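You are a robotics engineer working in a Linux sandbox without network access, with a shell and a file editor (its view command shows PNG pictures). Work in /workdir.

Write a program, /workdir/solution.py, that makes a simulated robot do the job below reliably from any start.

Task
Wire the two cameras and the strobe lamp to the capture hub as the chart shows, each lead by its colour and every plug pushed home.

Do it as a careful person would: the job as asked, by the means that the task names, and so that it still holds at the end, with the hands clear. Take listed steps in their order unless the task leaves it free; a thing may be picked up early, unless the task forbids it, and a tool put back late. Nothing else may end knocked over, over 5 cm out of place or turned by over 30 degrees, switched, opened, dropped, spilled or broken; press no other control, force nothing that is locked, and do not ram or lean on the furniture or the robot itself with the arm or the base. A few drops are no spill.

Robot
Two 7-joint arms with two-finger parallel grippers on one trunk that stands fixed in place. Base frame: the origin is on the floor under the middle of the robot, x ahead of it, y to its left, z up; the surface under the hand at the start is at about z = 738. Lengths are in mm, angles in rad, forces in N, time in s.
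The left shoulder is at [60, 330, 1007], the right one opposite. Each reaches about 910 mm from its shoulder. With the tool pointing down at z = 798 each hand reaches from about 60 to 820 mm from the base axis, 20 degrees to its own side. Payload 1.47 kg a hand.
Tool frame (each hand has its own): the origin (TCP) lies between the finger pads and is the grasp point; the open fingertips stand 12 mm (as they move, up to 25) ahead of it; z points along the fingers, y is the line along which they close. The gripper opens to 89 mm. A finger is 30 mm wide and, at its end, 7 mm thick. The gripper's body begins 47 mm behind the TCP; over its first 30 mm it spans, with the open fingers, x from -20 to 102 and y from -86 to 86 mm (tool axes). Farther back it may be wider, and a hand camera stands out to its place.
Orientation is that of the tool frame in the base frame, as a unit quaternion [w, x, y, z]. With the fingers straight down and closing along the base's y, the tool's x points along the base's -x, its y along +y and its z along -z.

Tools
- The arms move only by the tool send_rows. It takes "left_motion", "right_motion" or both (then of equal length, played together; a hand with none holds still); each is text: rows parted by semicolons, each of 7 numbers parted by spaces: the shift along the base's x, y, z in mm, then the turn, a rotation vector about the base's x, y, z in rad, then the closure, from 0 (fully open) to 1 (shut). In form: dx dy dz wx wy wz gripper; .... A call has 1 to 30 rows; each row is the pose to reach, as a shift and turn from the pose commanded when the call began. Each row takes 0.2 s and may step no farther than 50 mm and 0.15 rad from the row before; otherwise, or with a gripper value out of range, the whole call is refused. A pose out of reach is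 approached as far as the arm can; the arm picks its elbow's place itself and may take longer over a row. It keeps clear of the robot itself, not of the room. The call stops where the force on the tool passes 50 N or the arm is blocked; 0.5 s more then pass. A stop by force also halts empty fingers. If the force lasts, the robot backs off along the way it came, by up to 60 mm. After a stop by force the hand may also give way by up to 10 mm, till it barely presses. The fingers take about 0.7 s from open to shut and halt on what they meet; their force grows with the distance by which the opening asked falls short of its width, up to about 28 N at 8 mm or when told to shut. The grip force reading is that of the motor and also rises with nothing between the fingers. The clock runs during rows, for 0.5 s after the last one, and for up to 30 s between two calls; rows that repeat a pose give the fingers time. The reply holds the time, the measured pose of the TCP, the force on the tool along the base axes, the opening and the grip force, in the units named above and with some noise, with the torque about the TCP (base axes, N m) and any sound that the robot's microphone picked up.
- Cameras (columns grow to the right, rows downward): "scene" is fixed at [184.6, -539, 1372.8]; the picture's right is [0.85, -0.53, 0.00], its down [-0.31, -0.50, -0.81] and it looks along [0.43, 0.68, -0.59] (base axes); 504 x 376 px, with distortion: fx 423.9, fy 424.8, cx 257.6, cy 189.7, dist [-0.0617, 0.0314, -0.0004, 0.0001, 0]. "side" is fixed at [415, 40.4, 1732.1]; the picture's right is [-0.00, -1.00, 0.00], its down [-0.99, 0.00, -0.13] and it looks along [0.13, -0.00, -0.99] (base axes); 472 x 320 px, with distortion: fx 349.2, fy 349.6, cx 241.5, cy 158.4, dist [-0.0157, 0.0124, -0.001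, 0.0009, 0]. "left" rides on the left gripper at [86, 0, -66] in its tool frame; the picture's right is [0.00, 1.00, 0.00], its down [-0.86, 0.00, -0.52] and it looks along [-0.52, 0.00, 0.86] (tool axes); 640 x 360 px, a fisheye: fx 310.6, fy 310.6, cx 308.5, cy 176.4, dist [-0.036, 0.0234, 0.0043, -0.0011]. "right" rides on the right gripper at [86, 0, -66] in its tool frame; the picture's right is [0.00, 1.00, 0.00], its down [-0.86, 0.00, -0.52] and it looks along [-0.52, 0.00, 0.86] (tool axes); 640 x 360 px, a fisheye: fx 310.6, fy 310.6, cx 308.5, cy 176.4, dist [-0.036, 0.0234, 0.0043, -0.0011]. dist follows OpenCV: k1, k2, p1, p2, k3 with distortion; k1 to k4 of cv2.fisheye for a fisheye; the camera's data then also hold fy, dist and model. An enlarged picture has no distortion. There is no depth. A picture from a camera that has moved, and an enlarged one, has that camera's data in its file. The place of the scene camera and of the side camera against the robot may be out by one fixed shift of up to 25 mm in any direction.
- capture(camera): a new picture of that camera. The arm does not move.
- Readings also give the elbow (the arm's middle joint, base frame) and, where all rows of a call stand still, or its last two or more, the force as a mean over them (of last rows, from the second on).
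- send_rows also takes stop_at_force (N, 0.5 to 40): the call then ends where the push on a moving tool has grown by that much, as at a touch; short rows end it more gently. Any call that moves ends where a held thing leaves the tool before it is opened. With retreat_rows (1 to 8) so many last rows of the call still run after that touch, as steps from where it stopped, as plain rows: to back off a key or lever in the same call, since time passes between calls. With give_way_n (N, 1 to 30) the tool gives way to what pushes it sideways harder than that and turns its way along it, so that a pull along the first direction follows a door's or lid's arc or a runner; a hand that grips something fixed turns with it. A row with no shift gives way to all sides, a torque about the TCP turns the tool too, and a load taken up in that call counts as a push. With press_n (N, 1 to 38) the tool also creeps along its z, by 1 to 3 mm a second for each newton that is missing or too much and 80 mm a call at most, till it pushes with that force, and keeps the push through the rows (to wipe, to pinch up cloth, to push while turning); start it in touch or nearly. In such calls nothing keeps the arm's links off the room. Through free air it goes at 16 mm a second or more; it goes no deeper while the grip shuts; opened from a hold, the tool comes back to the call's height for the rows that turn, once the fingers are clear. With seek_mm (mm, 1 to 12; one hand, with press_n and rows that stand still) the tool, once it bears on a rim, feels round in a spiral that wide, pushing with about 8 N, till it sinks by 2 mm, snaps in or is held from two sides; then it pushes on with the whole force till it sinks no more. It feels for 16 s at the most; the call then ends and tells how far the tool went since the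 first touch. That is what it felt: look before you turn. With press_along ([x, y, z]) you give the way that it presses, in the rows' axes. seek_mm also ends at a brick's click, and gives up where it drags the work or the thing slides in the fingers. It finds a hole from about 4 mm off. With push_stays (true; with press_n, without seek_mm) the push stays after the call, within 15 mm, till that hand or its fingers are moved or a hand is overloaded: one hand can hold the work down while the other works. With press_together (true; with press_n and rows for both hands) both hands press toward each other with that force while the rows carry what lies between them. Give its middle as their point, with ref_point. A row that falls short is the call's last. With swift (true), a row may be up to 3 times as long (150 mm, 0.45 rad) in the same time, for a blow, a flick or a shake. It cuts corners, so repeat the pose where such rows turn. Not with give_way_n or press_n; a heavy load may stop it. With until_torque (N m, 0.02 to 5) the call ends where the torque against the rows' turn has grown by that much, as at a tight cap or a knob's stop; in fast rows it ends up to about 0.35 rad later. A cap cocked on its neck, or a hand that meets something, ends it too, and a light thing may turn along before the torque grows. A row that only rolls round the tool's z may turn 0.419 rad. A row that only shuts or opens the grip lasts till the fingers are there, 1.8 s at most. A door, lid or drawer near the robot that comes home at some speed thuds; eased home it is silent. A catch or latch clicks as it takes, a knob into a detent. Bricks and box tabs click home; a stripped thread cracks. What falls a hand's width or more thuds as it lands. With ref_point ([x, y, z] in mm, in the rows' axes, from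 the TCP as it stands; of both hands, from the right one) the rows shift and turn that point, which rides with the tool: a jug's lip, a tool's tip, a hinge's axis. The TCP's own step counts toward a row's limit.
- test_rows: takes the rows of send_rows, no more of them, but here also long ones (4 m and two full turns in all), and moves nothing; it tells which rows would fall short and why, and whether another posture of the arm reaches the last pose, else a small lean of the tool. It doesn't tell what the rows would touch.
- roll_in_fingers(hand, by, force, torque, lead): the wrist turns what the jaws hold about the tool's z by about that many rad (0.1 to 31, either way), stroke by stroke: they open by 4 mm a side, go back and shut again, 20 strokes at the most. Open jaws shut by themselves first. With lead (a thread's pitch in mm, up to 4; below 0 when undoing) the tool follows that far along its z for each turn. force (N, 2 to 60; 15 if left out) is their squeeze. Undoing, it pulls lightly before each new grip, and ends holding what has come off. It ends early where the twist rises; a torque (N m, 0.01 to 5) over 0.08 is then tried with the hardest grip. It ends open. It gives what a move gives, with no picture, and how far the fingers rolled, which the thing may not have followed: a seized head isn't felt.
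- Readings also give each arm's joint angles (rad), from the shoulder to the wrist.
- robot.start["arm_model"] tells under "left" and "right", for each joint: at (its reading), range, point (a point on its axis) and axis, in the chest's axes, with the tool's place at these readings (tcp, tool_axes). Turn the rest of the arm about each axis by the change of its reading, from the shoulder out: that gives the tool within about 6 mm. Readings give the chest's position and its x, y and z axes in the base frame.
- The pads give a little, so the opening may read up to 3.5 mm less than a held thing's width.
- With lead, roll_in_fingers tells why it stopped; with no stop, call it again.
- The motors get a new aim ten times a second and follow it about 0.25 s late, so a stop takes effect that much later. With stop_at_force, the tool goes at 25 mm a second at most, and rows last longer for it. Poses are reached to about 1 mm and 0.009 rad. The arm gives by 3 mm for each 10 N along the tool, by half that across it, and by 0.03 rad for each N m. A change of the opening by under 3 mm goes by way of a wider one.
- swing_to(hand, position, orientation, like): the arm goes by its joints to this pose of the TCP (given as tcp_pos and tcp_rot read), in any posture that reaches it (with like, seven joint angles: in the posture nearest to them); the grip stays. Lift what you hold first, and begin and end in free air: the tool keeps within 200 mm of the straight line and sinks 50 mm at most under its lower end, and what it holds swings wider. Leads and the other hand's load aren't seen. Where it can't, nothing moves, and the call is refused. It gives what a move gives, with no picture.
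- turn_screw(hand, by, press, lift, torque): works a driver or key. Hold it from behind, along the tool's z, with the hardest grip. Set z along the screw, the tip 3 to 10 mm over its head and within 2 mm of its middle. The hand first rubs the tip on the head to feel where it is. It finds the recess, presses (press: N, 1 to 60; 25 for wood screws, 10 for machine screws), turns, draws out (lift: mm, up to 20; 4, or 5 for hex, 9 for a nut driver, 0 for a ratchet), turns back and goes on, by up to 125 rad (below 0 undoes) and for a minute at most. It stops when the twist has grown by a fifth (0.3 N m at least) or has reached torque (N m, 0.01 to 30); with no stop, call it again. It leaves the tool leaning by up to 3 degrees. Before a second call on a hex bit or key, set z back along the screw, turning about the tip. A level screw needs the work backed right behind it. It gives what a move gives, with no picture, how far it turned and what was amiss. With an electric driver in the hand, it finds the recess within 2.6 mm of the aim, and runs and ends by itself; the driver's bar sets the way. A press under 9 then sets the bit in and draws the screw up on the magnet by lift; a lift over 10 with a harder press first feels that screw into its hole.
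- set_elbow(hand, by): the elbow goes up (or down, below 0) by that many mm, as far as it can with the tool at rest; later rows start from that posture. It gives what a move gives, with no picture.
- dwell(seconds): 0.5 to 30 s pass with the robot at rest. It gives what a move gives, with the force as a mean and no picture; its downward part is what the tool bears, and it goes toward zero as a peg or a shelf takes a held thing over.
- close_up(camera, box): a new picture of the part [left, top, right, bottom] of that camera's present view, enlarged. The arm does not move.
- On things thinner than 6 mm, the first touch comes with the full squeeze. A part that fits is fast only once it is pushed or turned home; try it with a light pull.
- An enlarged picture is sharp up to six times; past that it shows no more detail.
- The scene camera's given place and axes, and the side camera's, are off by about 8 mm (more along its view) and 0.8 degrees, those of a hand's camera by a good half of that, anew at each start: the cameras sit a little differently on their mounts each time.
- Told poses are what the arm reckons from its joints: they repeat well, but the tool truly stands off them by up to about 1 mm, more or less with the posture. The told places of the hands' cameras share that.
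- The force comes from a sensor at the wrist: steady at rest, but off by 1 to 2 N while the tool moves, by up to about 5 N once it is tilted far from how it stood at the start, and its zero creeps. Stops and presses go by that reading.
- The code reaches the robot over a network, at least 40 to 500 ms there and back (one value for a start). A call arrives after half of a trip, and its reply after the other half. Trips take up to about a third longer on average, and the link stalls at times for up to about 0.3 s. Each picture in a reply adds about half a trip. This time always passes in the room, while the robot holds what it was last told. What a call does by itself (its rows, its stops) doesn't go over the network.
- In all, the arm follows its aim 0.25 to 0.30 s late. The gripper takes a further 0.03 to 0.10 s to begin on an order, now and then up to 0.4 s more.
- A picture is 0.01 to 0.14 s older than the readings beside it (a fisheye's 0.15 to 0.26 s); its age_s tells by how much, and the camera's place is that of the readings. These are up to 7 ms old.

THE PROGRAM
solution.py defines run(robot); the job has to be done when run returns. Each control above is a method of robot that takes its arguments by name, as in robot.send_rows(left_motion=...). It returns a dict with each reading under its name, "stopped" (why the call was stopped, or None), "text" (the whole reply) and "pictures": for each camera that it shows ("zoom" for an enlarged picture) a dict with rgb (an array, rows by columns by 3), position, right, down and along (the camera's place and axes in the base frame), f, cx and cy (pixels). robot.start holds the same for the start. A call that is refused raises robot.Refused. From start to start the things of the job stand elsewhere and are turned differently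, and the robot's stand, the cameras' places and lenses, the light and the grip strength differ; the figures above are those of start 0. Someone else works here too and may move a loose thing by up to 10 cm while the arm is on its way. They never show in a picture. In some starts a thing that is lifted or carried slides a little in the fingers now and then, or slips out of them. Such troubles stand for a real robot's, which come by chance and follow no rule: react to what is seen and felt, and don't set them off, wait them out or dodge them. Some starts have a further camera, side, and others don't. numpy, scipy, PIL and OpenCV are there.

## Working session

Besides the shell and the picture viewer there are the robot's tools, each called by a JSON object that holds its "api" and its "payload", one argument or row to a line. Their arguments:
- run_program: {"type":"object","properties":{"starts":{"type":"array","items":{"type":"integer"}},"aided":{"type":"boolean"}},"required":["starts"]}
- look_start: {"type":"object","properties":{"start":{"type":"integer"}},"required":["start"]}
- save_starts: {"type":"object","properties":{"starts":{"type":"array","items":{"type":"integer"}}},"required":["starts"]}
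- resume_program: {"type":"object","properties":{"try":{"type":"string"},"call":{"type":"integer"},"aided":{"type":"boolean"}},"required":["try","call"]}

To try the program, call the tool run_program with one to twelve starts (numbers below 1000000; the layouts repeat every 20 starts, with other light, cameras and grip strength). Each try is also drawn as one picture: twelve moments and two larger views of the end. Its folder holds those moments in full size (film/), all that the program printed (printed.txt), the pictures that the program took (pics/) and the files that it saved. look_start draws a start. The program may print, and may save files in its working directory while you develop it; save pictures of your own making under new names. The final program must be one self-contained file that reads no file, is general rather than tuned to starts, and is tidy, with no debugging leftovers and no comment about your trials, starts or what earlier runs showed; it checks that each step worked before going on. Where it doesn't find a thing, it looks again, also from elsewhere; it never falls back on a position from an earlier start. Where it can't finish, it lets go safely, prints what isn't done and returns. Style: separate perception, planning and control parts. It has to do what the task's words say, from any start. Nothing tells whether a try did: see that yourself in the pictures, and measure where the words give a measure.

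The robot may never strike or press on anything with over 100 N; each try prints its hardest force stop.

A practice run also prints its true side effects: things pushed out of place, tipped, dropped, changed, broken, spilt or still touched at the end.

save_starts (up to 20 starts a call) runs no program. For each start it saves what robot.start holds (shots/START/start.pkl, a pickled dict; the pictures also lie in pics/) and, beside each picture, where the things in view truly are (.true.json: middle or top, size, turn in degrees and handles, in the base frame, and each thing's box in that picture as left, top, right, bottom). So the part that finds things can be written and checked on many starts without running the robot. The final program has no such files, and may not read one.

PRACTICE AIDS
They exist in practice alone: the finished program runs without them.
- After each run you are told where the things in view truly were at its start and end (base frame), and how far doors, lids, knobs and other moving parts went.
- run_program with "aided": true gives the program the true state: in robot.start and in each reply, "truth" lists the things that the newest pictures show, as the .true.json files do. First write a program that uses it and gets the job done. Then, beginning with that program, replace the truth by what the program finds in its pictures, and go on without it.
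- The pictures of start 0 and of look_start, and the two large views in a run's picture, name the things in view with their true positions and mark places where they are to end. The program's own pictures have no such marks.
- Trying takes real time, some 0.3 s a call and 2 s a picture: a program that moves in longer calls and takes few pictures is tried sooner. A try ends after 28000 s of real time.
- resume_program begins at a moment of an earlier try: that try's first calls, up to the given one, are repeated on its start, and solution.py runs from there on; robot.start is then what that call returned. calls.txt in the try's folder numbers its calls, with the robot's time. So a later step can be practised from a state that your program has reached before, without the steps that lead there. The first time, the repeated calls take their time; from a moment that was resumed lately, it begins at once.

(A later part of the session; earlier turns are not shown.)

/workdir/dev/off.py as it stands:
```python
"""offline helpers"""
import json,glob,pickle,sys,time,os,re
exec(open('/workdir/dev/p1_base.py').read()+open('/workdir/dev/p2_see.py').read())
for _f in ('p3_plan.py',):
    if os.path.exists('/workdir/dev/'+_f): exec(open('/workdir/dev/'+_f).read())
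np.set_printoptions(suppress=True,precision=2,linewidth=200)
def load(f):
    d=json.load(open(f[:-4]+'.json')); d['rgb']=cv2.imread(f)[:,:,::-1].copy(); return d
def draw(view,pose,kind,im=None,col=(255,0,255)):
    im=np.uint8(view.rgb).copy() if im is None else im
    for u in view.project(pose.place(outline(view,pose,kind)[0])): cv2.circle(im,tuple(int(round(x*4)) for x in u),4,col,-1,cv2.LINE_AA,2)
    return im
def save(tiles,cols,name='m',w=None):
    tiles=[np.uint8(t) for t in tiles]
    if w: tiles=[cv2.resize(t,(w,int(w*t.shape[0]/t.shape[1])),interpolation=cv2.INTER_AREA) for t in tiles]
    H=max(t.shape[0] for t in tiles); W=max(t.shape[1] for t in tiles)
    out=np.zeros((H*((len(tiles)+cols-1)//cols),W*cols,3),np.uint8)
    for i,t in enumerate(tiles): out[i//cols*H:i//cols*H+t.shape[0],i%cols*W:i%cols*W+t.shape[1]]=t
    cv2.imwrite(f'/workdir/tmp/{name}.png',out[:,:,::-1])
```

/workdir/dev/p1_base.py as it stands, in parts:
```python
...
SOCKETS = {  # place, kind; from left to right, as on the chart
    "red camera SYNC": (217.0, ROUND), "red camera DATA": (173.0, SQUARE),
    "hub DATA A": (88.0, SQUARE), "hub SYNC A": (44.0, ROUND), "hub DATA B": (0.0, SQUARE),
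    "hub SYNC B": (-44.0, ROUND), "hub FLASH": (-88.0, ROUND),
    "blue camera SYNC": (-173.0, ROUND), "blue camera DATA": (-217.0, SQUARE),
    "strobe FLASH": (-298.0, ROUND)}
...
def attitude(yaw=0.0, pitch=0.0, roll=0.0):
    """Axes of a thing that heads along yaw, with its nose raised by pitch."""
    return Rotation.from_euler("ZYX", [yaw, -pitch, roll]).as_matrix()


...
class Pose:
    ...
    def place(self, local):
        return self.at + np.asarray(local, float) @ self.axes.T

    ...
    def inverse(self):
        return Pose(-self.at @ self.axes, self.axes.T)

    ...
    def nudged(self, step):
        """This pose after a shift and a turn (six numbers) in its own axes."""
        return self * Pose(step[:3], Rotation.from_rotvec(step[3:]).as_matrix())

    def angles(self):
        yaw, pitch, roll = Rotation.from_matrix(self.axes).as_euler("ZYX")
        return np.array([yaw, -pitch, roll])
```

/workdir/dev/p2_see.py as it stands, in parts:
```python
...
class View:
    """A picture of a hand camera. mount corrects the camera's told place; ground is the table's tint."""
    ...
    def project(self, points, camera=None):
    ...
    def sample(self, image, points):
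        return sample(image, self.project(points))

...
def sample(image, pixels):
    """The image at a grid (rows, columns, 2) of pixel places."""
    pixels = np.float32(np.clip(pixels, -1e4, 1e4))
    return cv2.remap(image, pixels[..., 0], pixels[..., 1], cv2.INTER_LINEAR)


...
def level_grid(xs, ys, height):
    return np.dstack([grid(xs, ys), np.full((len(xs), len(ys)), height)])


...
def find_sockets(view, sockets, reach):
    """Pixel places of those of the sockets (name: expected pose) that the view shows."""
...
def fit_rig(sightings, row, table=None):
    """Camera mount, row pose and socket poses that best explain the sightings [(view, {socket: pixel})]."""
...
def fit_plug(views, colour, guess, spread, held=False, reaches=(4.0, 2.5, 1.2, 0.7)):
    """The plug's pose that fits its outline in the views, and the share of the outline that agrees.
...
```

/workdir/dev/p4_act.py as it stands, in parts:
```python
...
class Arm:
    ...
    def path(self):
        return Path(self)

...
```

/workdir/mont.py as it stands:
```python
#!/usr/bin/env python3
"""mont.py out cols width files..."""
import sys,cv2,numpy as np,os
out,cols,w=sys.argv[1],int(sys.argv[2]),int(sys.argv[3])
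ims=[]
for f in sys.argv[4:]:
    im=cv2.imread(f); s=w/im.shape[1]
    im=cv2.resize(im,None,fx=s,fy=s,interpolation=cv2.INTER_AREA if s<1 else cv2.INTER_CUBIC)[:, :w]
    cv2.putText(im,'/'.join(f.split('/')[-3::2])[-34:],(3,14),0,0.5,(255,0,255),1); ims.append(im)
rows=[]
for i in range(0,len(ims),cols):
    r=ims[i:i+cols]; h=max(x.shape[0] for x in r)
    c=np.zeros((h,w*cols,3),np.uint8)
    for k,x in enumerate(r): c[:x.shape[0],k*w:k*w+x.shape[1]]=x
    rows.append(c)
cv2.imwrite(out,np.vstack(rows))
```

{"api": "run_program", "payload": {
  "starts": [10]
}}

```text
start 10: the program ran to its end; ended at 215 s after 152 calls; force stops 1, the hardest at 50 N; side effects: none; picture: runs/007_start10/film.png
truly, at the start (base frame, mm): red lead middle [440.0, 139.0, 743.0]; red plug middle [533.0, 179.0, 747.0], turned -81.0 degrees; red plug middle [541.0, 128.0, 747.0], turned -81.0 degrees; green lead middle [415.0, 271.0, 743.0]; green plug middle [518.0, 275.0, 747.0], turned -102.0 degrees; green plug middle [507.0, 225.0, 747.0], turned -102.0 degrees; blue lead middle [409.0, 21.0, 743.0]; blue plug middle [506.0, 48.0, 747.0], turned -89.0 degrees; blue plug middle [507.0, -3.0, 747.0], turned -89.0 degrees; orange lead middle [402.0, -169.0, 743.0]; orange plug middle [504.0, -151.0, 747.0], turned -95.0 degrees; orange plug middle [500.0, -203.0, 747.0], turned -95.0 degrees; yellow lead middle [452.0, -61.0, 743.0]; yellow plug middle [553.0, -54.0, 747.0], turned -101.0 degrees; yellow plug middle [543.0, -105.0, 747.0], turned -101.0 degrees; marker block middle [514.0, 455.0, 752.0], turned -96.0 degrees
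truly, at the end (base frame, mm): red lead middle [479.0, 121.0, 751.0]; red plug middle [541.0, 175.0, 747.0], turned -78.0 degrees; red plug middle [599.0, 124.0, 777.0], turned -89.0 degrees; green lead middle [493.0, 244.0, 753.0]; green plug middle [604.0, 253.0, 778.0], turned -90.0 degrees; green plug middle [574.0, 189.0, 747.0], turned -107.0 degrees; blue lead middle [615.0, 126.0, 774.0]; blue plug middle [611.0, 51.0, 749.0], turned -1.0 degrees; blue plug middle [598.0, 22.0, 757.0], turned -84.0 degrees; orange lead middle [518.0, -27.0, 765.0]; orange plug middle [601.0, 80.0, 777.0], turned -90.0 degrees; orange plug middle [600.0, -136.0, 778.0], turned -91.0 degrees; yellow lead middle [601.0, 67.0, 765.0]; yellow plug middle [609.0, 4.0, 753.0], turned -144.0 degrees; yellow plug middle [570.0, -51.0, 748.0], turned 173.0 degrees; wiring chart middle [824.0, 32.0, 873.0], turned -86.0 degrees
held [ 18.19   0.57 -25.46] [ 19.71   0.79 -24.66] [-0.5   1.16 -0.03] 1.0 socket [ 0.   -0.56 -2.1 ]
 guarded [ 3.52 -0.18  0.64] [-8.8 -1.7  1.4] None False
 pushed [ 0.97 -0.45  0.83] [-17.6  -5.3   3.9] False
blue camera DATA [(array([-115., -212.,  -30.]), -68)]
 choice ('right', np.float64(0.0))
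 hover [ 1.54 -4.17 -3.82] [-73.45  -1.37   0.53] 1.0
 down [0.02 0.01 0.28] [0.  0.4 0. ]
 closed 16.8 [ 0.   0.4 -0.1]
 carried 17.2 [ 0.1  0.7 -0.5] None
 held [ 20.85   0.   -18.75] [ 21.73  -0.32 -23.  ] [-0.84 -0.65  0.65] 1.0 socket [-0.   -0.83 -0.76]
 guarded [ 1.53 -0.02  2.77] [-3.1  1.  -4. ] None False
 pushed [-1.38 -0.31  2.84] [-12.5  -1.1   0. ] False
table left 741.4403288353963 [0.1 0.5 1. ] stopped in row 10 (left hand): the force on the tool changed by as much as was asked; the commanded pose now lies on the row's line, as far along as the tool got [566.92 242.15 741.12]
rig left [2, 3, 2, 2, 3] [-1.61  3.02  1.63] [-0.07  0.22 -0.48] [618.08  79.43 779.4 ] [-0. -0.  0.]
red camera DATA [(array([-84., 193., -30.]), -8), (array([-95., 143., -30.]), -8)]
 choice ('left', np.float64(0.0))
 hover [-0.18 -1.31 -1.24] [-12.37  -0.02   1.51] 1.0
 down [-0.52 -0.18  0.4 ] [-0.2  0.5  0.6]
 closed 17.2 [-0.2  0.3  0.8]
 carried 17.2 [0.  0.4 0. ] None
 held [ 21.43   0.   -18.86] [ 21.53  -0.43 -20.03] [ 0.22  0.52 -0.38] 1.0 socket [ 0.    0.13 -0.37]
 guarded [2.89 0.2  0.39] [-8.4  0.8  1.6] None False
 pushed [-2.19  0.21  0.52] [-15.5   3.3   4.2] True
hub SYNC A [(array([-67., 100., -30.]), 7), (array([-59.,  50., -30.]), 7)]
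 choice ('left', np.float64(0.0))
 hover [-0.46  0.6  -1.51] [ 8.54  0.46 -1.58] 1.0
 down [-0.6  -0.29 -0.4 ] [-0.3  0.7  0.6]
 closed 14.9 [-0.1  0.6  0.4]
 carried 14.9 [-0.1  0.4  0.6] None
 held [ 21.59   0.   -18.14] [ 22.11  -0.49 -19.39] [-0.22  1.03 -0.44] 1.0 socket None
 guarded [ 2.94 -0.04  0.86] [-9.3  2.8  1.9] None False
 pushed [1.   0.12 0.83] [-20.3   6.    6.7] False
red camera SYNC [(array([-65., 100., -30.]), 7)]
 choice ('left', np.float64(0.0))
 hover [-1.08  1.27 -1.09] [11.17  0.71  1.49] 1.0
 down [ 0.62 -1.04  8.7 ] [-7.   3.3 19.8]
 closed 12.5 [-3.3  4.8 16. ]
TROUBLE red camera SYNC the fingers did not close on the plug
hub DATA A [(array([-30., 106., -30.]), -15)]
 choice ('left', np.float64(0.0))
 hover [-1.17 -0.06 -1.19] [-17.11   1.17  -0.31] 0.983739837398374
 down [ 2.75 -6.38 10.1 ] [-1.1 -4.6 16.8]
 closed 0.0 [0.  0.2 0.4]
TROUBLE hub DATA A the fingers did not close on the plug
```

```bash
cd /workdir; cat runs/007_start10/printed.txt | cut -c1-250; cat runs/007_start10/calls.txt | cut -c1-150 | head -60; ls -la --time-style=full-iso runs/007_start10/pics | awk '{print $7,$9}' | grep png | head -70
```

```text
table right 741.1405618104492 [ 0.1 -0.3  0.4] stopped in row 7 (right hand): the force on the tool changed by as much as was asked; the commanded pose now lies on the row's line, as far along as the tool got [ 563.69 -152.25  738.  ]
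rig right [2, 2, 2, 2, 2] [-2.31  3.23 -3.63] [-0.1   0.04  0.3 ] [618.94  81.49 779.12] [-0.01 -0.    0.  ]
hub SYNC B [(array([-93., -35., -30.]), -1), (array([-92., -86., -30.]), -1)]
 choice ('right', np.float64(0.0))
 hover [ 0.02  1.72 -3.11] [ 0.18 -1.72 -6.06] 0.8454545454545455
 down [ 0.2   0.21 -0.02] [ 0.1  0.  -0.1]
 closed 14.9 [ 0.1  0.1 -0.2]
 carried 14.9 [ 0.1  0.  -0.4] None
 held [ 20.87  -0.   -18.23] [ 21.14  -0.45 -22.9 ] [-0.4   0.58  0.12] 1.0 socket [ 0.   -0.96 -2.41]
 guarded [2.32 0.08 1.95] [-5.5 -1.3 -1.1] None False
 pushed [-3.29  0.05  2.33] [-8.9 -2.7  0. ] True
blue camera SYNC [(array([ -54., -124.,  -30.]), -23)]
 choice ('right', np.float64(0.0))
 hover [-1.19 -0.34 -2.93] [-23.75  -1.51  -9.4 ] 0.9818181818181818
 down [ 0.69 -0.5   1.68] [-1.8  0.4  5.8]
 closed 14.9 [-1.2  1.3  6.9]
 carried 14.9 [-0.2  0.1 -0.3] None
 held [ 20.85  -0.   -22.59] [ 24.02  -0.14 -25.94] [-0.37 -0.54  0.03] 0.55 socket [ 0.   -0.81 -0.79]
 guarded [ 3.49 -0.45 -0.76] [-10.   -1.9   5.3] None False
 pushed [-1.02 -0.46 -0.68] [-16.   -3.7   8. ] True
hub FLASH [(array([ -45., -148.,  -30.]), -16), (array([ -55., -188.,  -30.]), -8)]
 choice ('right', np.float64(0.0))
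 hover [ 0.41  1.14 -2.91] [-14.38  -1.44   0.22] 1.0
 down [-0.74  0.11  0.08] [ 0.3  0.2 -0.2]
 closed 14.9 [ 0.  -0.1 -0.3]
 carried 14.9 [ 0.1  0.2 -0.4] None
 held [ 20.8    0.   -18.48] [ 21.03  -0.58 -22.81] [-0.41  1.18  0.01] 1.0 socket [-0.   -1.2  -1.89]
 guarded [ 2.42 -0.06  2.25] [-5.5 -0.5 -0.9] None False
 pushed [-2.99 -0.23  2.43] [-8.9 -1.6  0. ] True
strobe FLASH [(array([ -55., -195.,  -30.]), -31)]
 choice ('right', np.float64(0.0))
 hover [ 0.86  0.37 -2.91] [-28.4   -1.63   9.64] 1.0
 down [3.19 1.8  7.58] [-0.1  0.5 11.3]
 closed 14.5 [-0.5  0.1  7.5]
 carried 14.5 [ 0.2  0.4 -0.2] None
 held [ 19.39  -0.   -23.21] [ 21.65  -0.41 -27.46] [-0.78  0.69  0.15] 1.0 socket [ 0.   -0.37  0.3 ]
 guarded [ 1.47 -0.26  1.91] [-3.9  1.3 -1.1] None False
 pushed [-2.7  -0.61  3.48] [-9.1  0.5 -0.1] False
hub DATA B [(array([ -94., -235.,  -30.]), -8), (array([-100., -285.,  -30.]), -8)]
 choice ('right', np.float64(0.0))
 hover [-0.36 -0.24 -3.22] [-4.99 -1.67  1.01] 0.9016393442622951
 down [ 0.6  -0.34  1.68] [-0.3 -0.7  3.7]
 closed 17.2 [ 0.  -2.   4.5]
 carried 16.8 [0.4 1.6 1.2] stopped in row 3 (right hand): the held thing left the tool; the commanded pose is now the measured one
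 held [ 18.96   0.   -20.35] [ 18.19  -1.76 -26.29] [-0.82 -1.06  0.  ] 0.95 socket None
 guarded [12.21  1.03  4.69] [-3.   0.5 -1.5] stopped in row 8 (right hand): the force on the tool changed by as much as was asked; the commanded pose now lies on the row's line, as far along as the tool got False
 held [ 18.19  -1.76 -26.29] [ 18.19   0.57 -25.46] [-0.61  0.56 -0.01] 1.0 socket None
 guarded [12.25  0.05 -0.58] [-0.6  0.2 -0.6] stopped in row 7 (right hand): the force on the tool changed by as much as was asked; the commanded pose now lies on the row's line, as far along as the tool got False
 held [ 18.19   0.57 -25.46] [ 19.71   0.79 -24.66] [-0.5   1.16 -0.03] 1.0 socket [ 0.   -0.56 -2.1 ]
 guarded [ 3.52 -0.18  0.64] [-8.8 -1.7  1.4] None False
 pushed [ 0.97 -0.45  0.83] [-17.6  -5.3   3.9] False
blue camera DATA [(array([-115., -212.,  -30.]), -68)]
 choice ('right', np.float64(0.0))
 hover [ 1.54 -4.17 -3.82] [-73.45  -1.37   0.53] 1.0
 down [0.02 0.01 0.28] [0.  0.4 0. ]
 closed 16.8 [ 0.   0.4 -0.1]
 carried 17.2 [ 0.1  0.7 -0.5] None
 held [ 20.85   0.   -18.75] [ 21.73  -0.32 -23.  ] [-0.84 -0.65  0.65] 1.0 socket [-0.   -0.83 -0.76]
 guarded [ 1.53 -0.02  2.77] [-3.1  1.  -4. ] None False
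 pushed [-1.38 -0.31  2.84] [-12.5  -1.1   0. ] False
table left 741.4403288353963 [0.1 0.5 1. ] stopped in row 10 (left hand): the force on the tool changed by as much as was asked; the commanded pose now lies on the row's line, as far along as the tool got [566.92 242.15 741.12]
rig left [2, 3, 2, 2, 3] [-1.61  3.02  1.63] [-0.07  0.22 -0.48] [618.08  79.43 779.4 ] [-0. -0.  0.]
red camera DATA [(array([-84., 193., -30.]), -8), (array([-95., 143., -30.]), -8)]
 choice ('left', np.float64(0.0))
 hover [-0.18 -1.31 -1.24] [-12.37  -0.02   1.51] 1.0
 down [-0.52 -0.18  0.4 ] [-0.2  0.5  0.6]
 closed 17.2 [-0.2  0.3  0.8]
 carried 17.2 [0.  0.4 0. ] None
 held [ 21.43   0.   -18.86] [ 21.53  -0.43 -20.03] [ 0.22  0.52 -0.38] 1.0 socket [ 0.    0.13 -0.37]
 guarded [2.89 0.2  0.39] [-8.4  0.8  1.6] None False
 pushed [-2.19  0.21  0.52] [-15.5   3.3   4.2] True
hub SYNC A [(array([-67., 100., -30.]), 7), (array([-59.,  50., -30.]), 7)]
 choice ('left', np.float64(0.0))
 hover [-0.46  0.6  -1.51] [ 8.54  0.46 -1.58] 1.0
 down [-0.6  -0.29 -0.4 ] [-0.3  0.7  0.6]
 closed 14.9 [-0.1  0.6  0.4]
 carried 14.9 [-0.1  0.4  0.6] None
 held [ 21.59   0.   -18.14] [ 22.11  -0.49 -19.39] [-0.22  1.03 -0.44] 1.0 socket None
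 guarded [ 2.94 -0.04  0.86] [-9.3  2.8  1.9] None False
 pushed [1.   0.12 0.83] [-20.3   6.    6.7] False
red camera SYNC [(array([-65., 100., -30.]), 7)]
 choice ('left', np.float64(0.0))
 hover [-1.08  1.27 -1.09] [11.17  0.71  1.49] 1.0
 down [ 0.62 -1.04  8.7 ] [-7.   3.3 19.8]
 closed 12.5 [-3.3  4.8 16. ]
TROUBLE red camera SYNC the fingers did not close on the plug
hub DATA A [(array([-30., 106., -30.]), -15)]
 choice ('left', np.float64(0.0))
 hover [-1.17 -0.06 -1.19] [-17.11   1.17  -0.31] 0.983739837398374
 down [ 2.75 -6.38 10.1 ] [-1.1 -4.6 16.8]
 closed 0.0 [0.  0.2 0.4]
TROUBLE hub DATA A the fingers did not close on the plug
1 2.0 s send_rows
2 3.3 s send_rows
3 3.5 s capture
4 5.7 s send_rows
5 7.8 s send_rows
6 9.7 s send_rows
7 11.4 s send_rows
8 11.5 s close_up
9 13.6 s send_rows
10 13.7 s close_up
11 15.7 s send_rows
12 15.9 s close_up
13 17.7 s send_rows
14 17.9 s close_up
15 19.3 s send_rows
16 19.4 s close_up
17 21.3 s send_rows
18 21.5 s capture
19 23.9 s send_rows
20 24.0 s close_up
21 25.9 s send_rows
22 27.0 s send_rows
23 29.1 s send_rows
24 29.2 s close_up
25 30.5 s send_rows
26 32.5 s send_rows
27 34.0 s send_rows
28 35.9 s send_rows
29 38.0 s send_rows
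30 38.1 s capture
31 40.7 s send_rows
32 40.8 s close_up
33 42.7 s send_rows
34 44.0 s send_rows
35 46.0 s send_rows
36 46.2 s close_up
37 47.5 s send_rows
38 49.7 s send_rows
39 51.2 s send_rows
40 53.3 s send_rows
41 55.2 s send_rows
42 55.3 s capture
43 57.7 s send_rows
44 57.8 s close_up
45 59.7 s send_rows
46 61.1 s send_rows
47 63.3 s send_rows
48 63.4 s close_up
49 64.7 s send_rows
50 67.0 s send_rows
51 68.5 s send_rows
52 70.5 s send_rows
53 72.4 s send_rows
54 72.5 s capture
55 75.0 s send_rows
56 75.2 s close_up
57 77.0 s send_rows
58 78.1 s send_rows
59 81.0 s send_rows
60 81.2 s close_up
00:00:00.000000000 000_left.png
00:00:00.000000000 000_right.png
00:00:00.000000000 000_scene.png
00:00:00.000000000 000_side.png
00:00:00.000000000 003_right.png
00:00:00.000000000 010_zoom.png
00:00:00.000000000 012_zoom.png
00:00:00.000000000 014_zoom.png
00:00:00.000000000 017_zoom.png
00:00:00.000000000 019_zoom.png
00:00:00.000000000 021_right.png
00:00:00.000000000 024_zoom.png
00:00:00.000000000 029_zoom.png
00:00:00.000000000 036_right.png
00:00:00.000000000 038_zoom.png
00:00:00.000000000 043_zoom.png
00:00:00.000000000 051_right.png
00:00:00.000000000 053_zoom.png
00:00:00.000000000 058_zoom.png
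00:00:00.000000000 066_right.png
00:00:00.000000000 068_zoom.png
00:00:00.000000000 073_zoom.png
00:00:00.000000000 081_right.png
00:00:00.000000000 083_zoom.png
00:00:00.000000000 088_zoom.png
00:00:00.000000000 093_zoom.png
00:00:00.000000000 098_zoom.png
00:00:00.000000000 105_right.png
00:00:00.000000000 108_zoom.png
00:00:00.000000000 113_zoom.png
00:00:00.000000000 121_left.png
00:00:00.000000000 127_zoom.png
00:00:00.000000000 129_zoom.png
00:00:00.000000000 132_zoom.png
00:00:00.000000000 134_zoom.png
00:00:00.000000000 136_zoom.png
00:00:00.000000000 138_left.png
00:00:00.000000000 140_zoom.png
00:00:00.000000000 145_zoom.png
00:00:00.000000000 152_left.png
00:00:00.000000000 154_zoom.png
00:00:00.000000000 159_zoom.png
00:00:00.000000000 165_left.png
00:00:00.000000000 168_zoom.png
00:00:00.000000000 173_left.png
00:00:00.000000000 175_zoom.png
00:00:00.000000000 181_left.png
```

View /workdir/runs/007_start10/film.png

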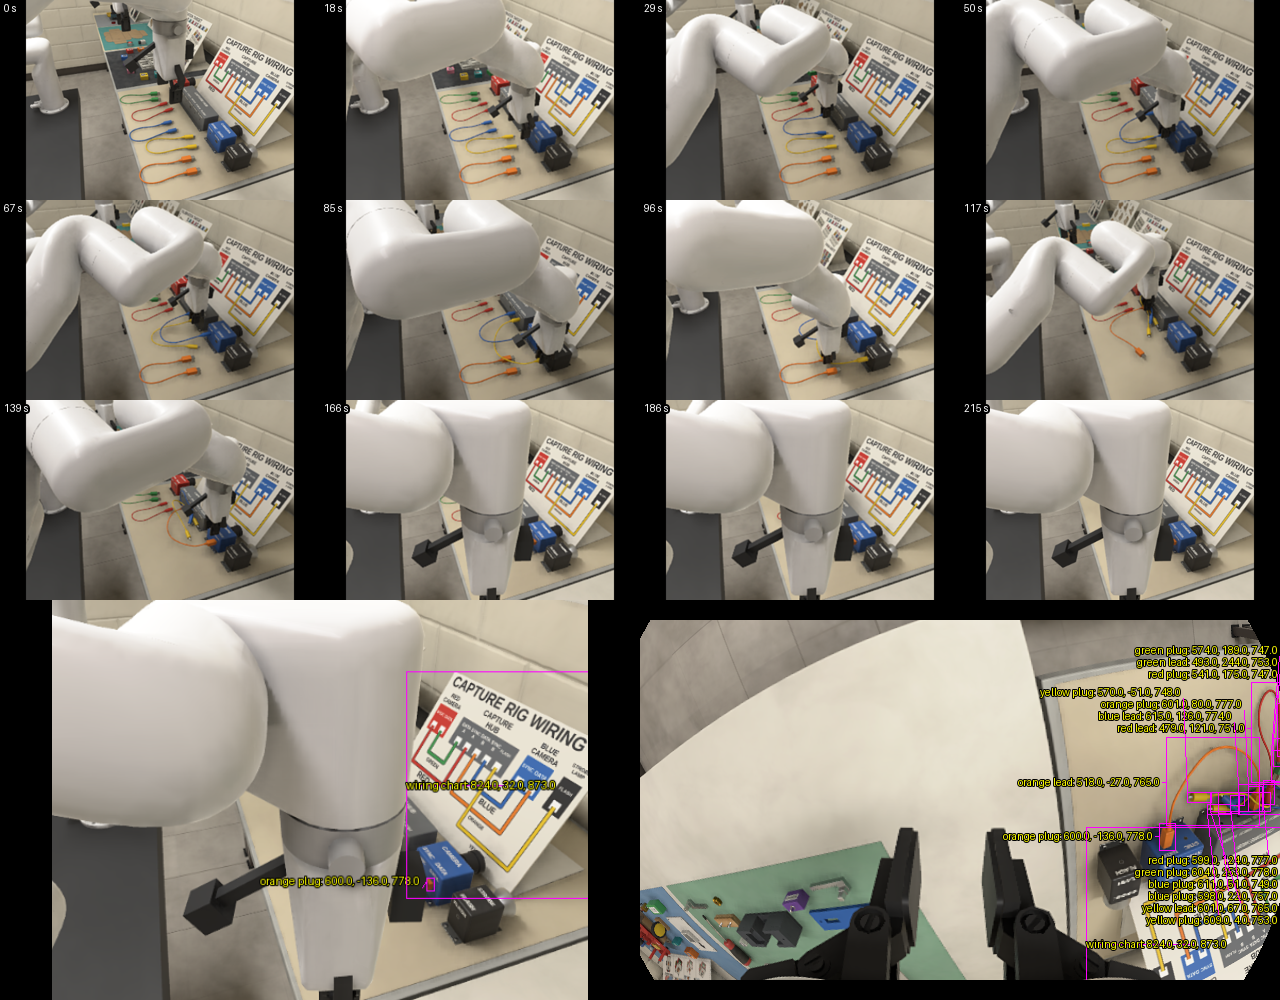

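```bash
cd /workdir/dev; cat > ortho.py <<'E'
from off import *
run=sys.argv[1]; face=float(sys.argv[2]); hub=float(sys.argv[3]); 
fs=sorted(glob.glob(f'/workdir/runs/{run}*/pics/*_right.png')+glob.glob(f'/workdir/runs/{run}*/pics/*_left.png'))
fs=[f for f in fs if not os.path.basename(f).startswith('000')]
if len(sys.argv)>4: fs=fs[int(sys.argv[4]):int(sys.argv[5])]
T=[]
for f in fs:
    v=View(load(f))
    c=np.clip(v.told.at[1],hub-130,hub+70)
    im=v.sample(v.rgb,level_grid(np.arange(face+50,face-260,-0.8),np.arange(c+235,c-235,-0.8),747.))
    im=np.uint8(im).copy(); cv2.putText(im,os.path.basename(f),(5,im.shape[0]-8),0,0.6,(255,0,255),1); T.append(im)
save(T,3)
E
python3 ortho.py 007 618 80; cd ..; python3 mont.py tmp/m2.png 5 380 runs/007_start10/pics/{024,038,053,068,083,108,140,154,168,175,029,043,058,073,088}_zoom.png
```

```text
(no output)
```

View /workdir/tmp/m.png

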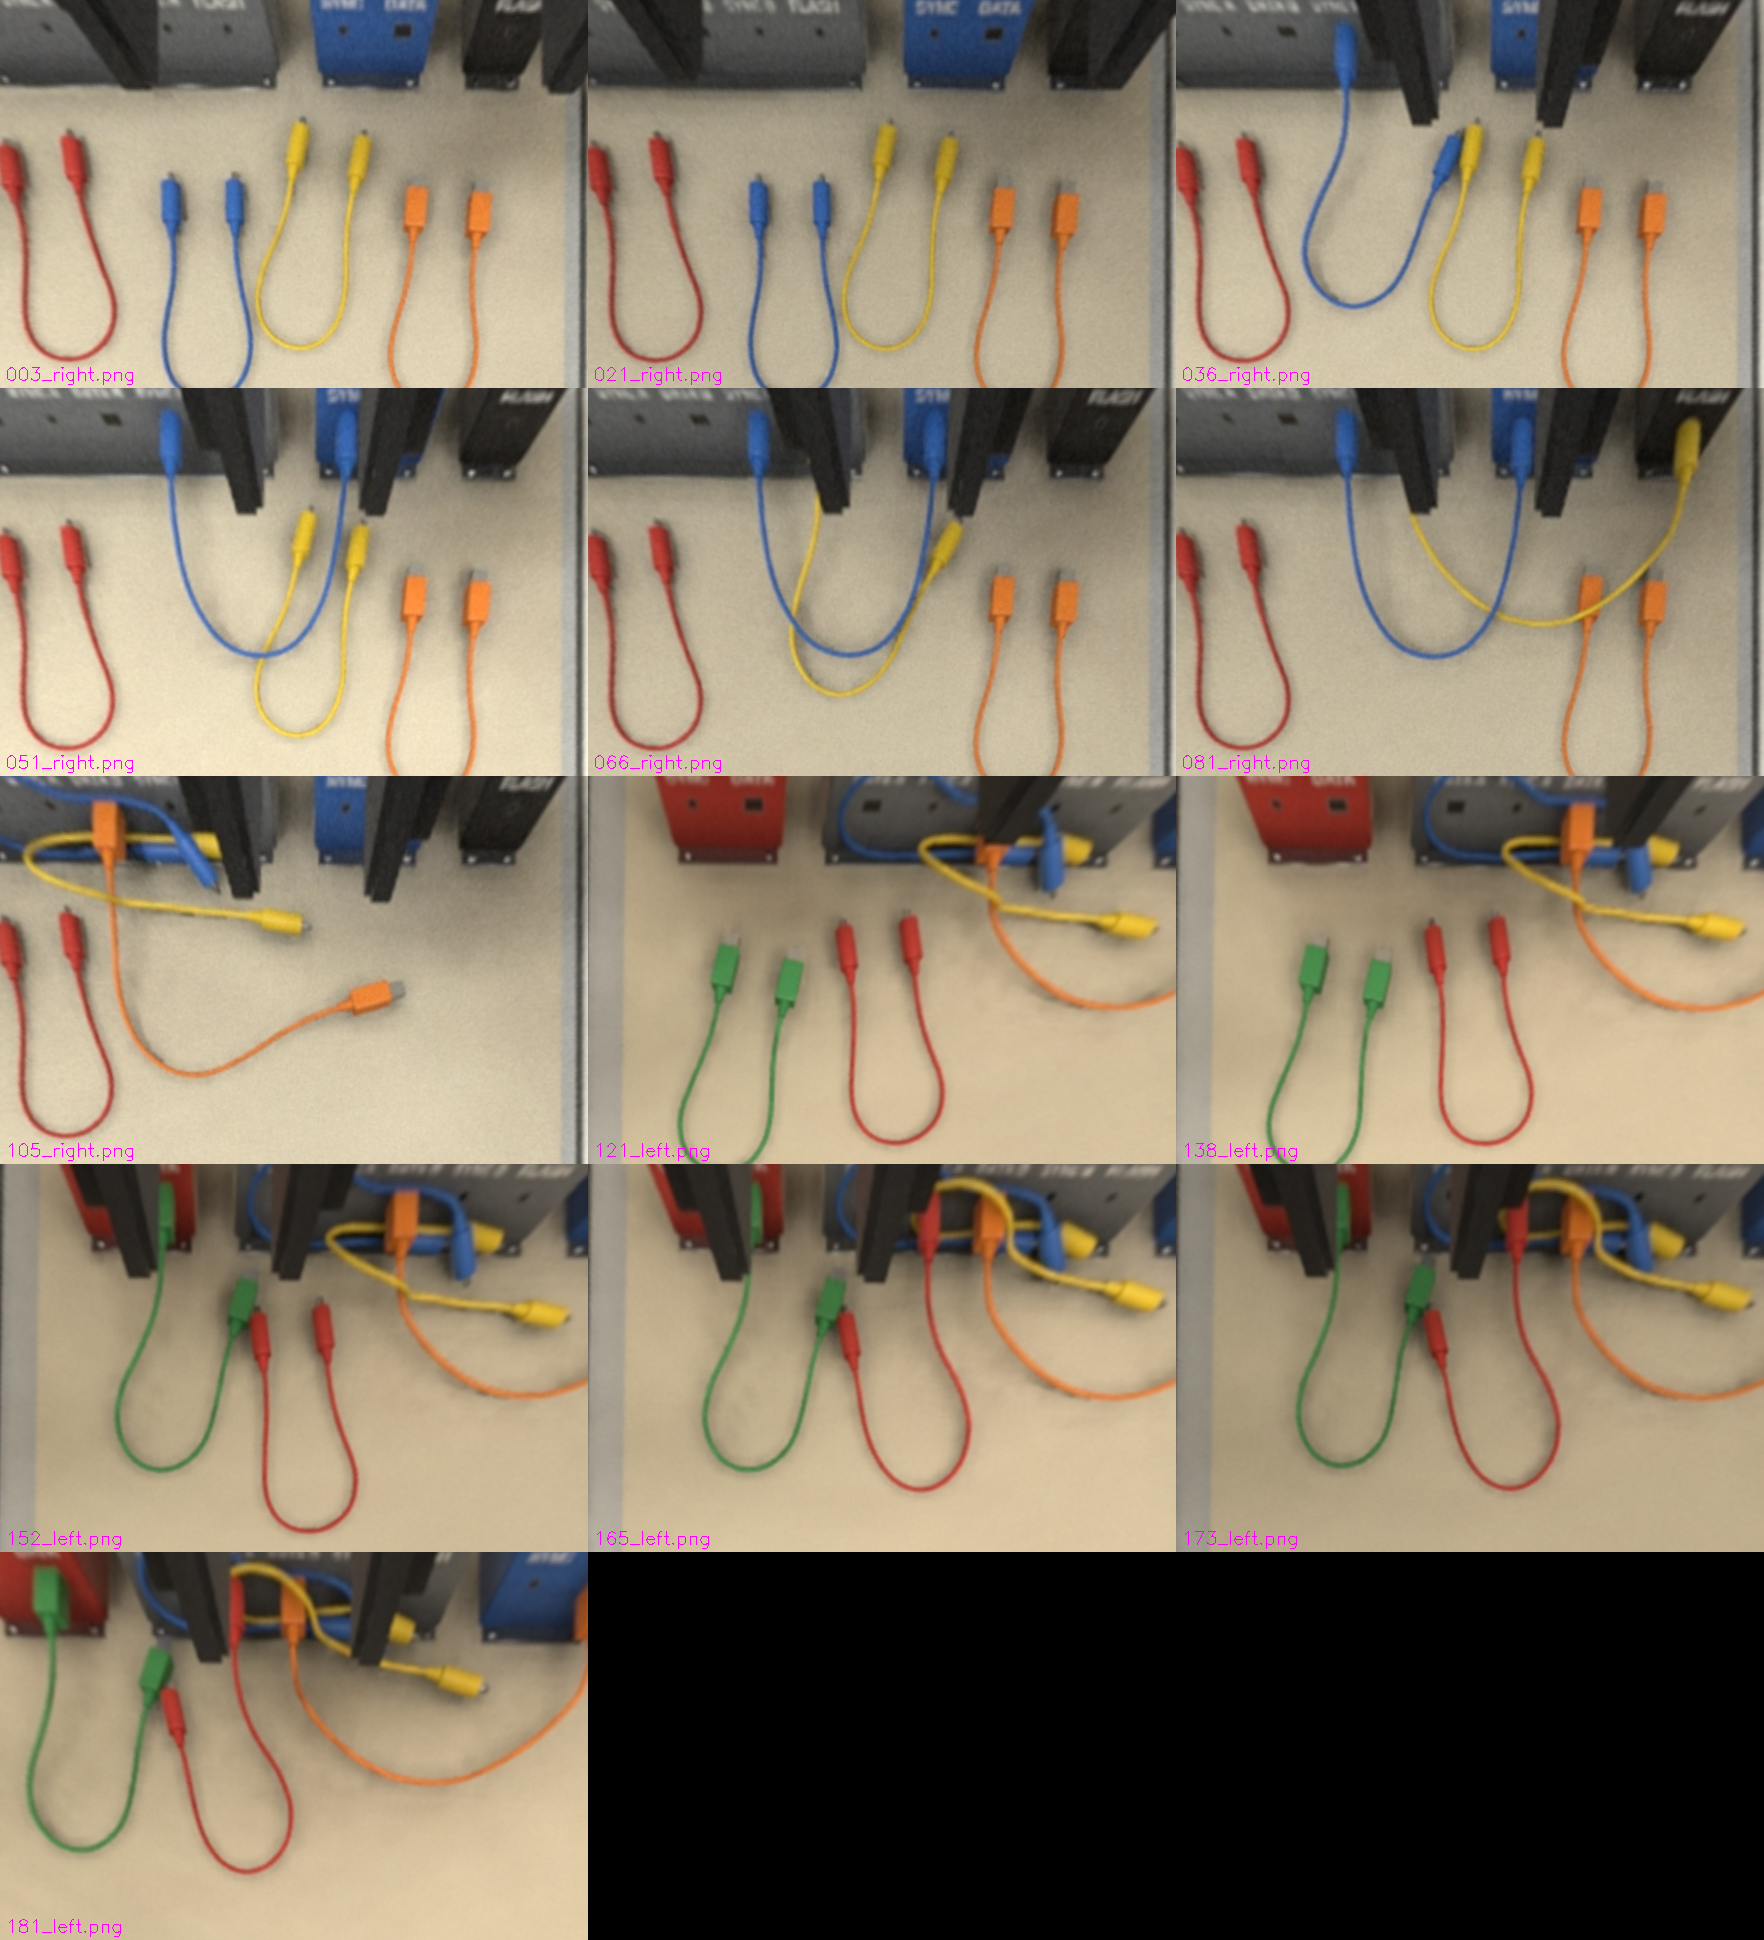

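View /workdir/tmp/m2.png

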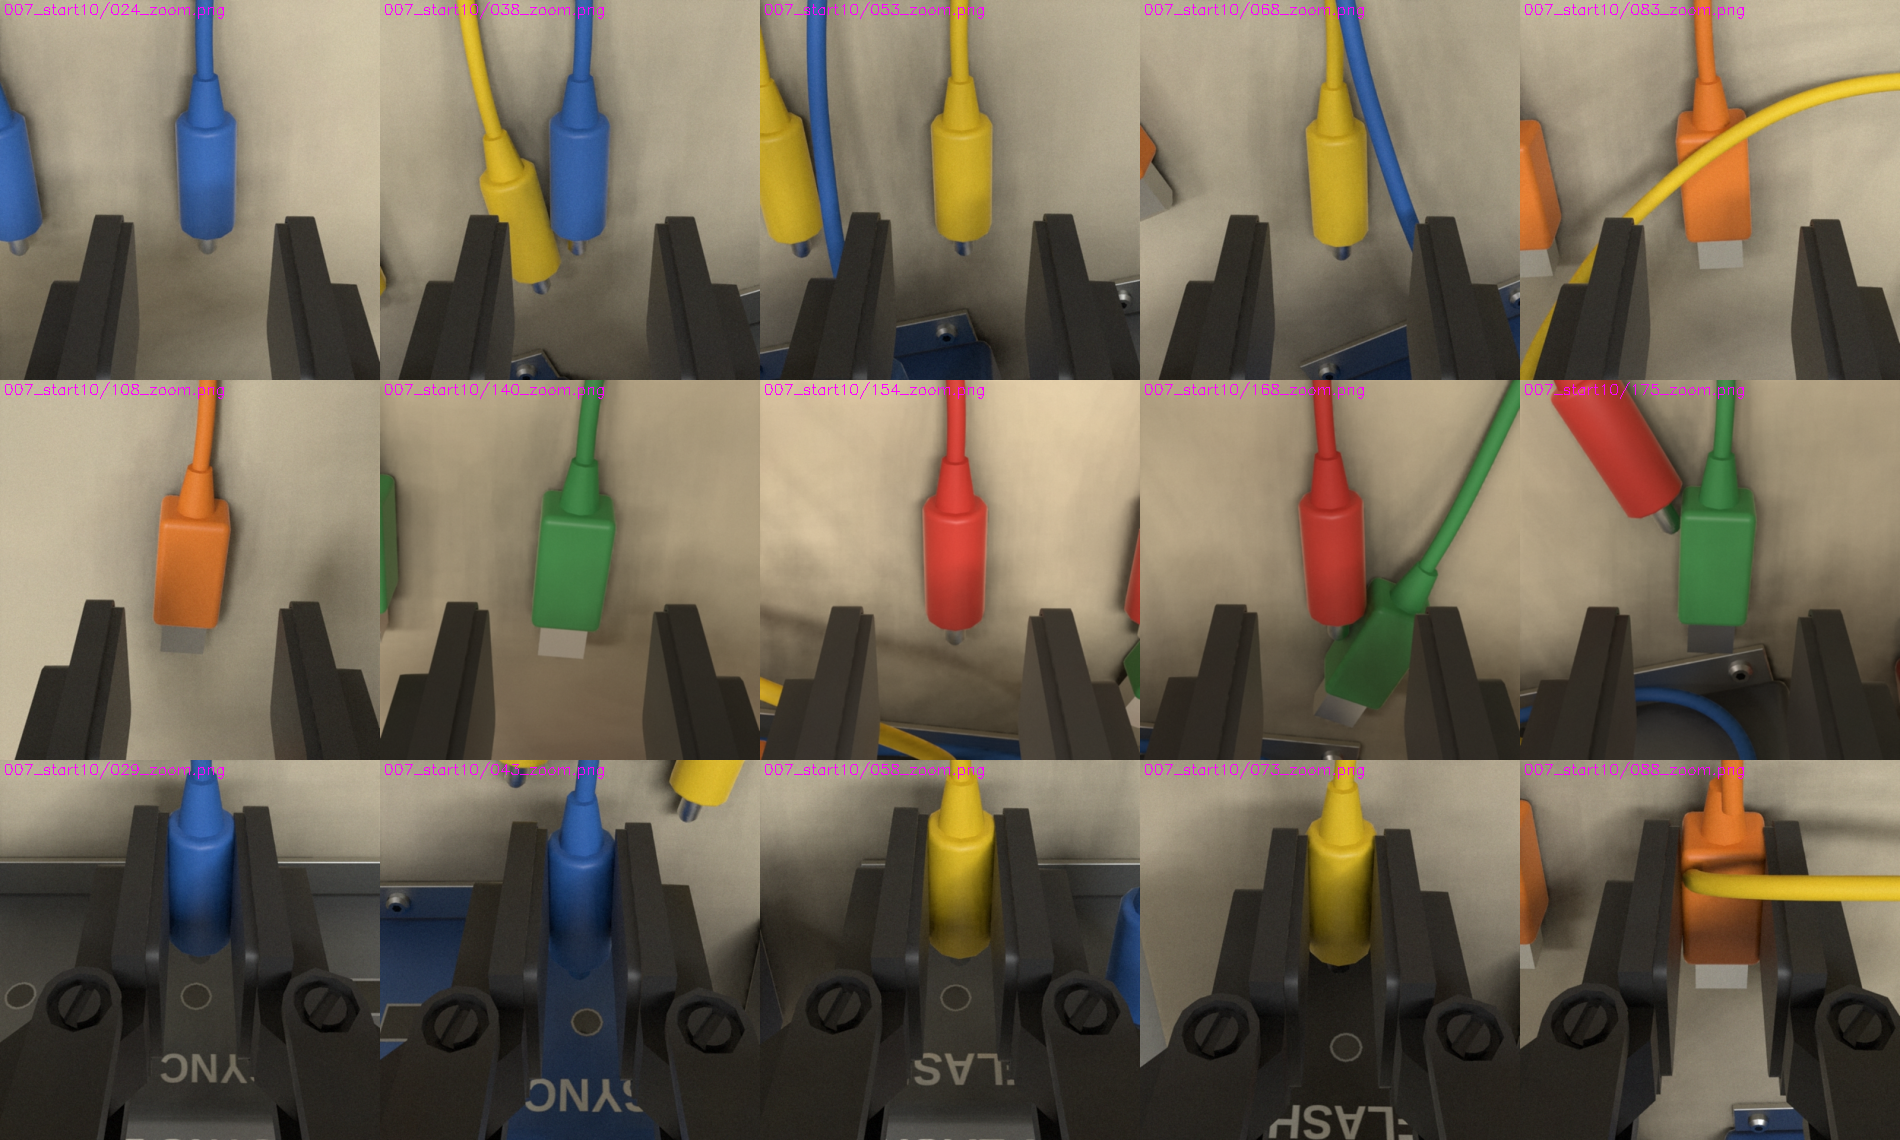

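```bash
cd /workdir/dev; cat > t8.py <<'E'
from off import *
P='/workdir/runs/007_start10/pics/'
row=Pose(np.array([620,82,778.]),np.eye(3))
sock={n:Pose(row.place([0,p,0]),row.axes) for n,(p,k) in SOCKETS.items()}
for ff,inh in ((['010','012','014','017','019'],[('029','blue'),('058','yellow'),('113','orange')]),(['127','129','132','134','136'],[('145','green'),('159','red')])):
    S=[]
    for i,f in enumerate(ff):
        d=load(P+f+'_zoom.png'); v=View(d); o=find_sockets(v,sock,15); print(i,v.told.at,v.told.axes[:,2],round(v.focal[0]),len(o),d.get('age_s')); S.append((v,o))
    for tb in (None,739.7,741.1):
        m,r,so=fit_rig(S,row,tb); print(tb,m[:3],np.degrees(m[3:]),r.at,np.degrees(r.angles()))
        print('   res',[np.round((v.project([so[n].at for n in o],v.told.nudged(m))-list(o.values())).ravel(),1).tolist() for v,o in S])
        for f,col in inh:
            v=View(load(P+f+'_zoom.png'),m); yaw=np.arctan2(-v.told.axes[0,0],v.told.axes[1,0]); A=attitude(0)
            hand=Pose(v.told.at-A@[-86,0,66],A)
            g=hand*Pose(np.array([21.,0,-20.5]),np.eye(3))
            p,sh=fit_plug([v],col,g,np.array([5,2,5,0.01,0.03,0.02]),held=True); q=hand.inverse()*p
            print('     ',col,q.at,np.degrees(q.angles()),sh)
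d=json.load(open(P+'029_zoom.json')); print(d); print(json.load(open(P+'003_right.json')))
E
python3 t8.py
```

```text
0 [ 482.5 -143.9  890.2] [ 0.53  0.29 -0.8 ] 686 3 0.233
1 [ 457.5 -100.4  855.8] [ 0.84  0.01 -0.55] 686 2 0.245
2 [481.6 -55.2 890.3] [ 0.53 -0.28 -0.8 ] 686 3 0.227
3 [ 477.1 -100.1  899.1] [ 0.52  0.01 -0.86] 686 2 0.226
4 [436.7 -99.6 944.1] [ 0.52  0.   -0.85] 686 2 0.242
None [-1.73  0.88 -6.83] [-0.27 -0.14  0.2 ] [621.06  81.83 776.47] [-0.71 -0.    0.  ]
   res [[-0.0, -0.2, -0.9, -0.6, -0.8, -0.1], [0.9, -0.1, 0.4, 0.2], [-1.0, 0.3, -1.2, -0.3, -0.2, -0.0], [1.3, 0.3, 1.3, 0.3], [0.1, 0.2, 0.2, 0.1]]
      blue [ 18.36  -1.83 -20.3 ] [-0.96  1.17  0.06] 1.0
      yellow [ 18.04  -2.21 -20.46] [-1.22  1.35  0.13] 1.0
      orange [ 19.46  -2.43 -20.15] [-1.53  0.19  0.27] 1.0
739.7 [-1.73  1.91 -6.85] [-0.21 -0.13  0.2 ] [620.85  81.9  777.66] [-0.71 -0.    0.  ]
   res [[0.0, -0.2, -1.2, -0.7, -1.1, -0.2], [0.9, 0.3, 0.6, 0.6], [-0.7, 0.1, -1.0, -0.3, -0.2, 0.1], [1.4, 0.1, 1.3, 0.1], [0.0, 0.1, 0.2, -0.0]]
      blue [ 19.14  -1.81 -19.86] [-0.96  1.13  0.06] 1.0
      yellow [ 18.75  -2.18 -19.97] [-1.21  1.23  0.13] 1.0
      orange [ 20.4  -2.4 -19.8] [-1.54  0.5   0.29] 1.0
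741.1 [-1.71  3.05 -6.93] [-0.15 -0.12  0.2 ] [620.64  81.92 779.02] [-0.71 -0.    0.  ]
   res [[0.1, -0.1, -1.5, -0.7, -1.5, -0.3], [0.8, 0.8, 0.7, 1.2], [-0.5, -0.0, -0.8, -0.3, -0.2, 0.1], [1.4, -0.1, 1.1, -0.1], [-0.0, 0.1, 0.2, -0.1]]
      blue [ 19.98  -1.77 -19.32] [-0.95  1.09  0.06] 1.0
      yellow [ 19.59  -2.15 -19.43] [-1.2   1.2   0.14] 1.0
      orange [ 21.09  -2.39 -19.17] [-1.54  0.14  0.26] 1.0
0 [489.7 196.5 891.2] [ 0.53  0.29 -0.8 ] 686 2 0.178
1 [464.  240.2 856.4] [ 0.84  0.   -0.55] 686 3 0.171
2 [488.7 285.5 891.2] [ 0.53 -0.29 -0.8 ] 686 2 0.183
3 [483.7 241.2 900.5] [ 0.52 -0.   -0.86] 686 2 0.185
4 [444.1 242.1 945.5] [ 0.52 -0.   -0.86] 686 3 0.188
None [-1.77  1.47  1.15] [-0.2   0.27 -0.45] [618.26  79.47 777.83] [-0.13 -0.    0.  ]
   res [[-0.4, -0.5, -0.2, -0.3], [-0.0, -0.0, 0.5, 0.0, -0.0, 0.3], [-0.6, -0.2, -0.2, -0.2], [0.4, 0.2, 0.3, 0.4], [0.0, -0.0, -0.0, 0.2, 0.2, 0.1]]
      green [ 21.26   0.18 -20.06] [ 0.06  0.64 -0.09] 1.0
      red [ 22.13   0.01 -18.96] [-0.09  1.13 -0.12] 1.0
739.7 [-1.79  1.34  1.11] [-0.21  0.28 -0.44] [618.27  79.47 777.7 ] [-0.13 -0.    0.  ]
   res [[-0.4, -0.5, -0.2, -0.3], [-0.0, -0.0, 0.5, -0.0, -0.0, 0.3], [-0.6, -0.1, -0.2, -0.2], [0.4, 0.2, 0.3, 0.5], [0.0, -0.0, -0.0, 0.2, 0.2, 0.1]]
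      green [ 21.15   0.16 -20.07] [ 0.06  0.66 -0.08] 1.0
      red [ 22.02   0.   -18.97] [-0.09  1.13 -0.12] 1.0
741.1 [-1.55  2.68  1.53] [-0.1   0.21 -0.49] [618.21  79.47 779.07] [-0.04 -0.    0.  ]
   res [[-0.5, -0.6, -0.5, -0.5], [-0.1, 0.3, 0.5, 0.4, -0.0, 0.3], [-0.4, -0.3, -0.3, -0.1], [0.7, 0.0, 0.3, 0.2], [-0.0, -0.0, 0.0, 0.2, 0.3, 0.1]]
      green [ 22.34   0.31 -19.93] [ 0.09  0.55 -0.14] 1.0
      red [ 23.22   0.13 -18.84] [-0.08  1.03 -0.13] 1.0
{'position': [491.1, 39.7, 862.3], 'right': [0.009, 1.0, -0.001], 'down': [0.8553, -0.0072, 0.5182], 'along': [0.5182, -0.0056, -0.8552], 'f': 986.6, 'cx': 325.8, 'cy': -24.4, 'age_s': 0.241}
{'position': [341.8, -100.1, 1038.3], 'right': [-0.0031, 1.0, -0.0002], 'down': [0.8558, 0.0027, 0.5174], 'along': [0.5174, 0.0014, -0.8558], 'f': 310.6, 'cx': 308.5, 'cy': 176.4, 'fy': 310.6, 'dist': [-0.036, 0.0234, 0.0043, -0.0011], 'model': 'fisheye', 'age_s': 0.23}
```

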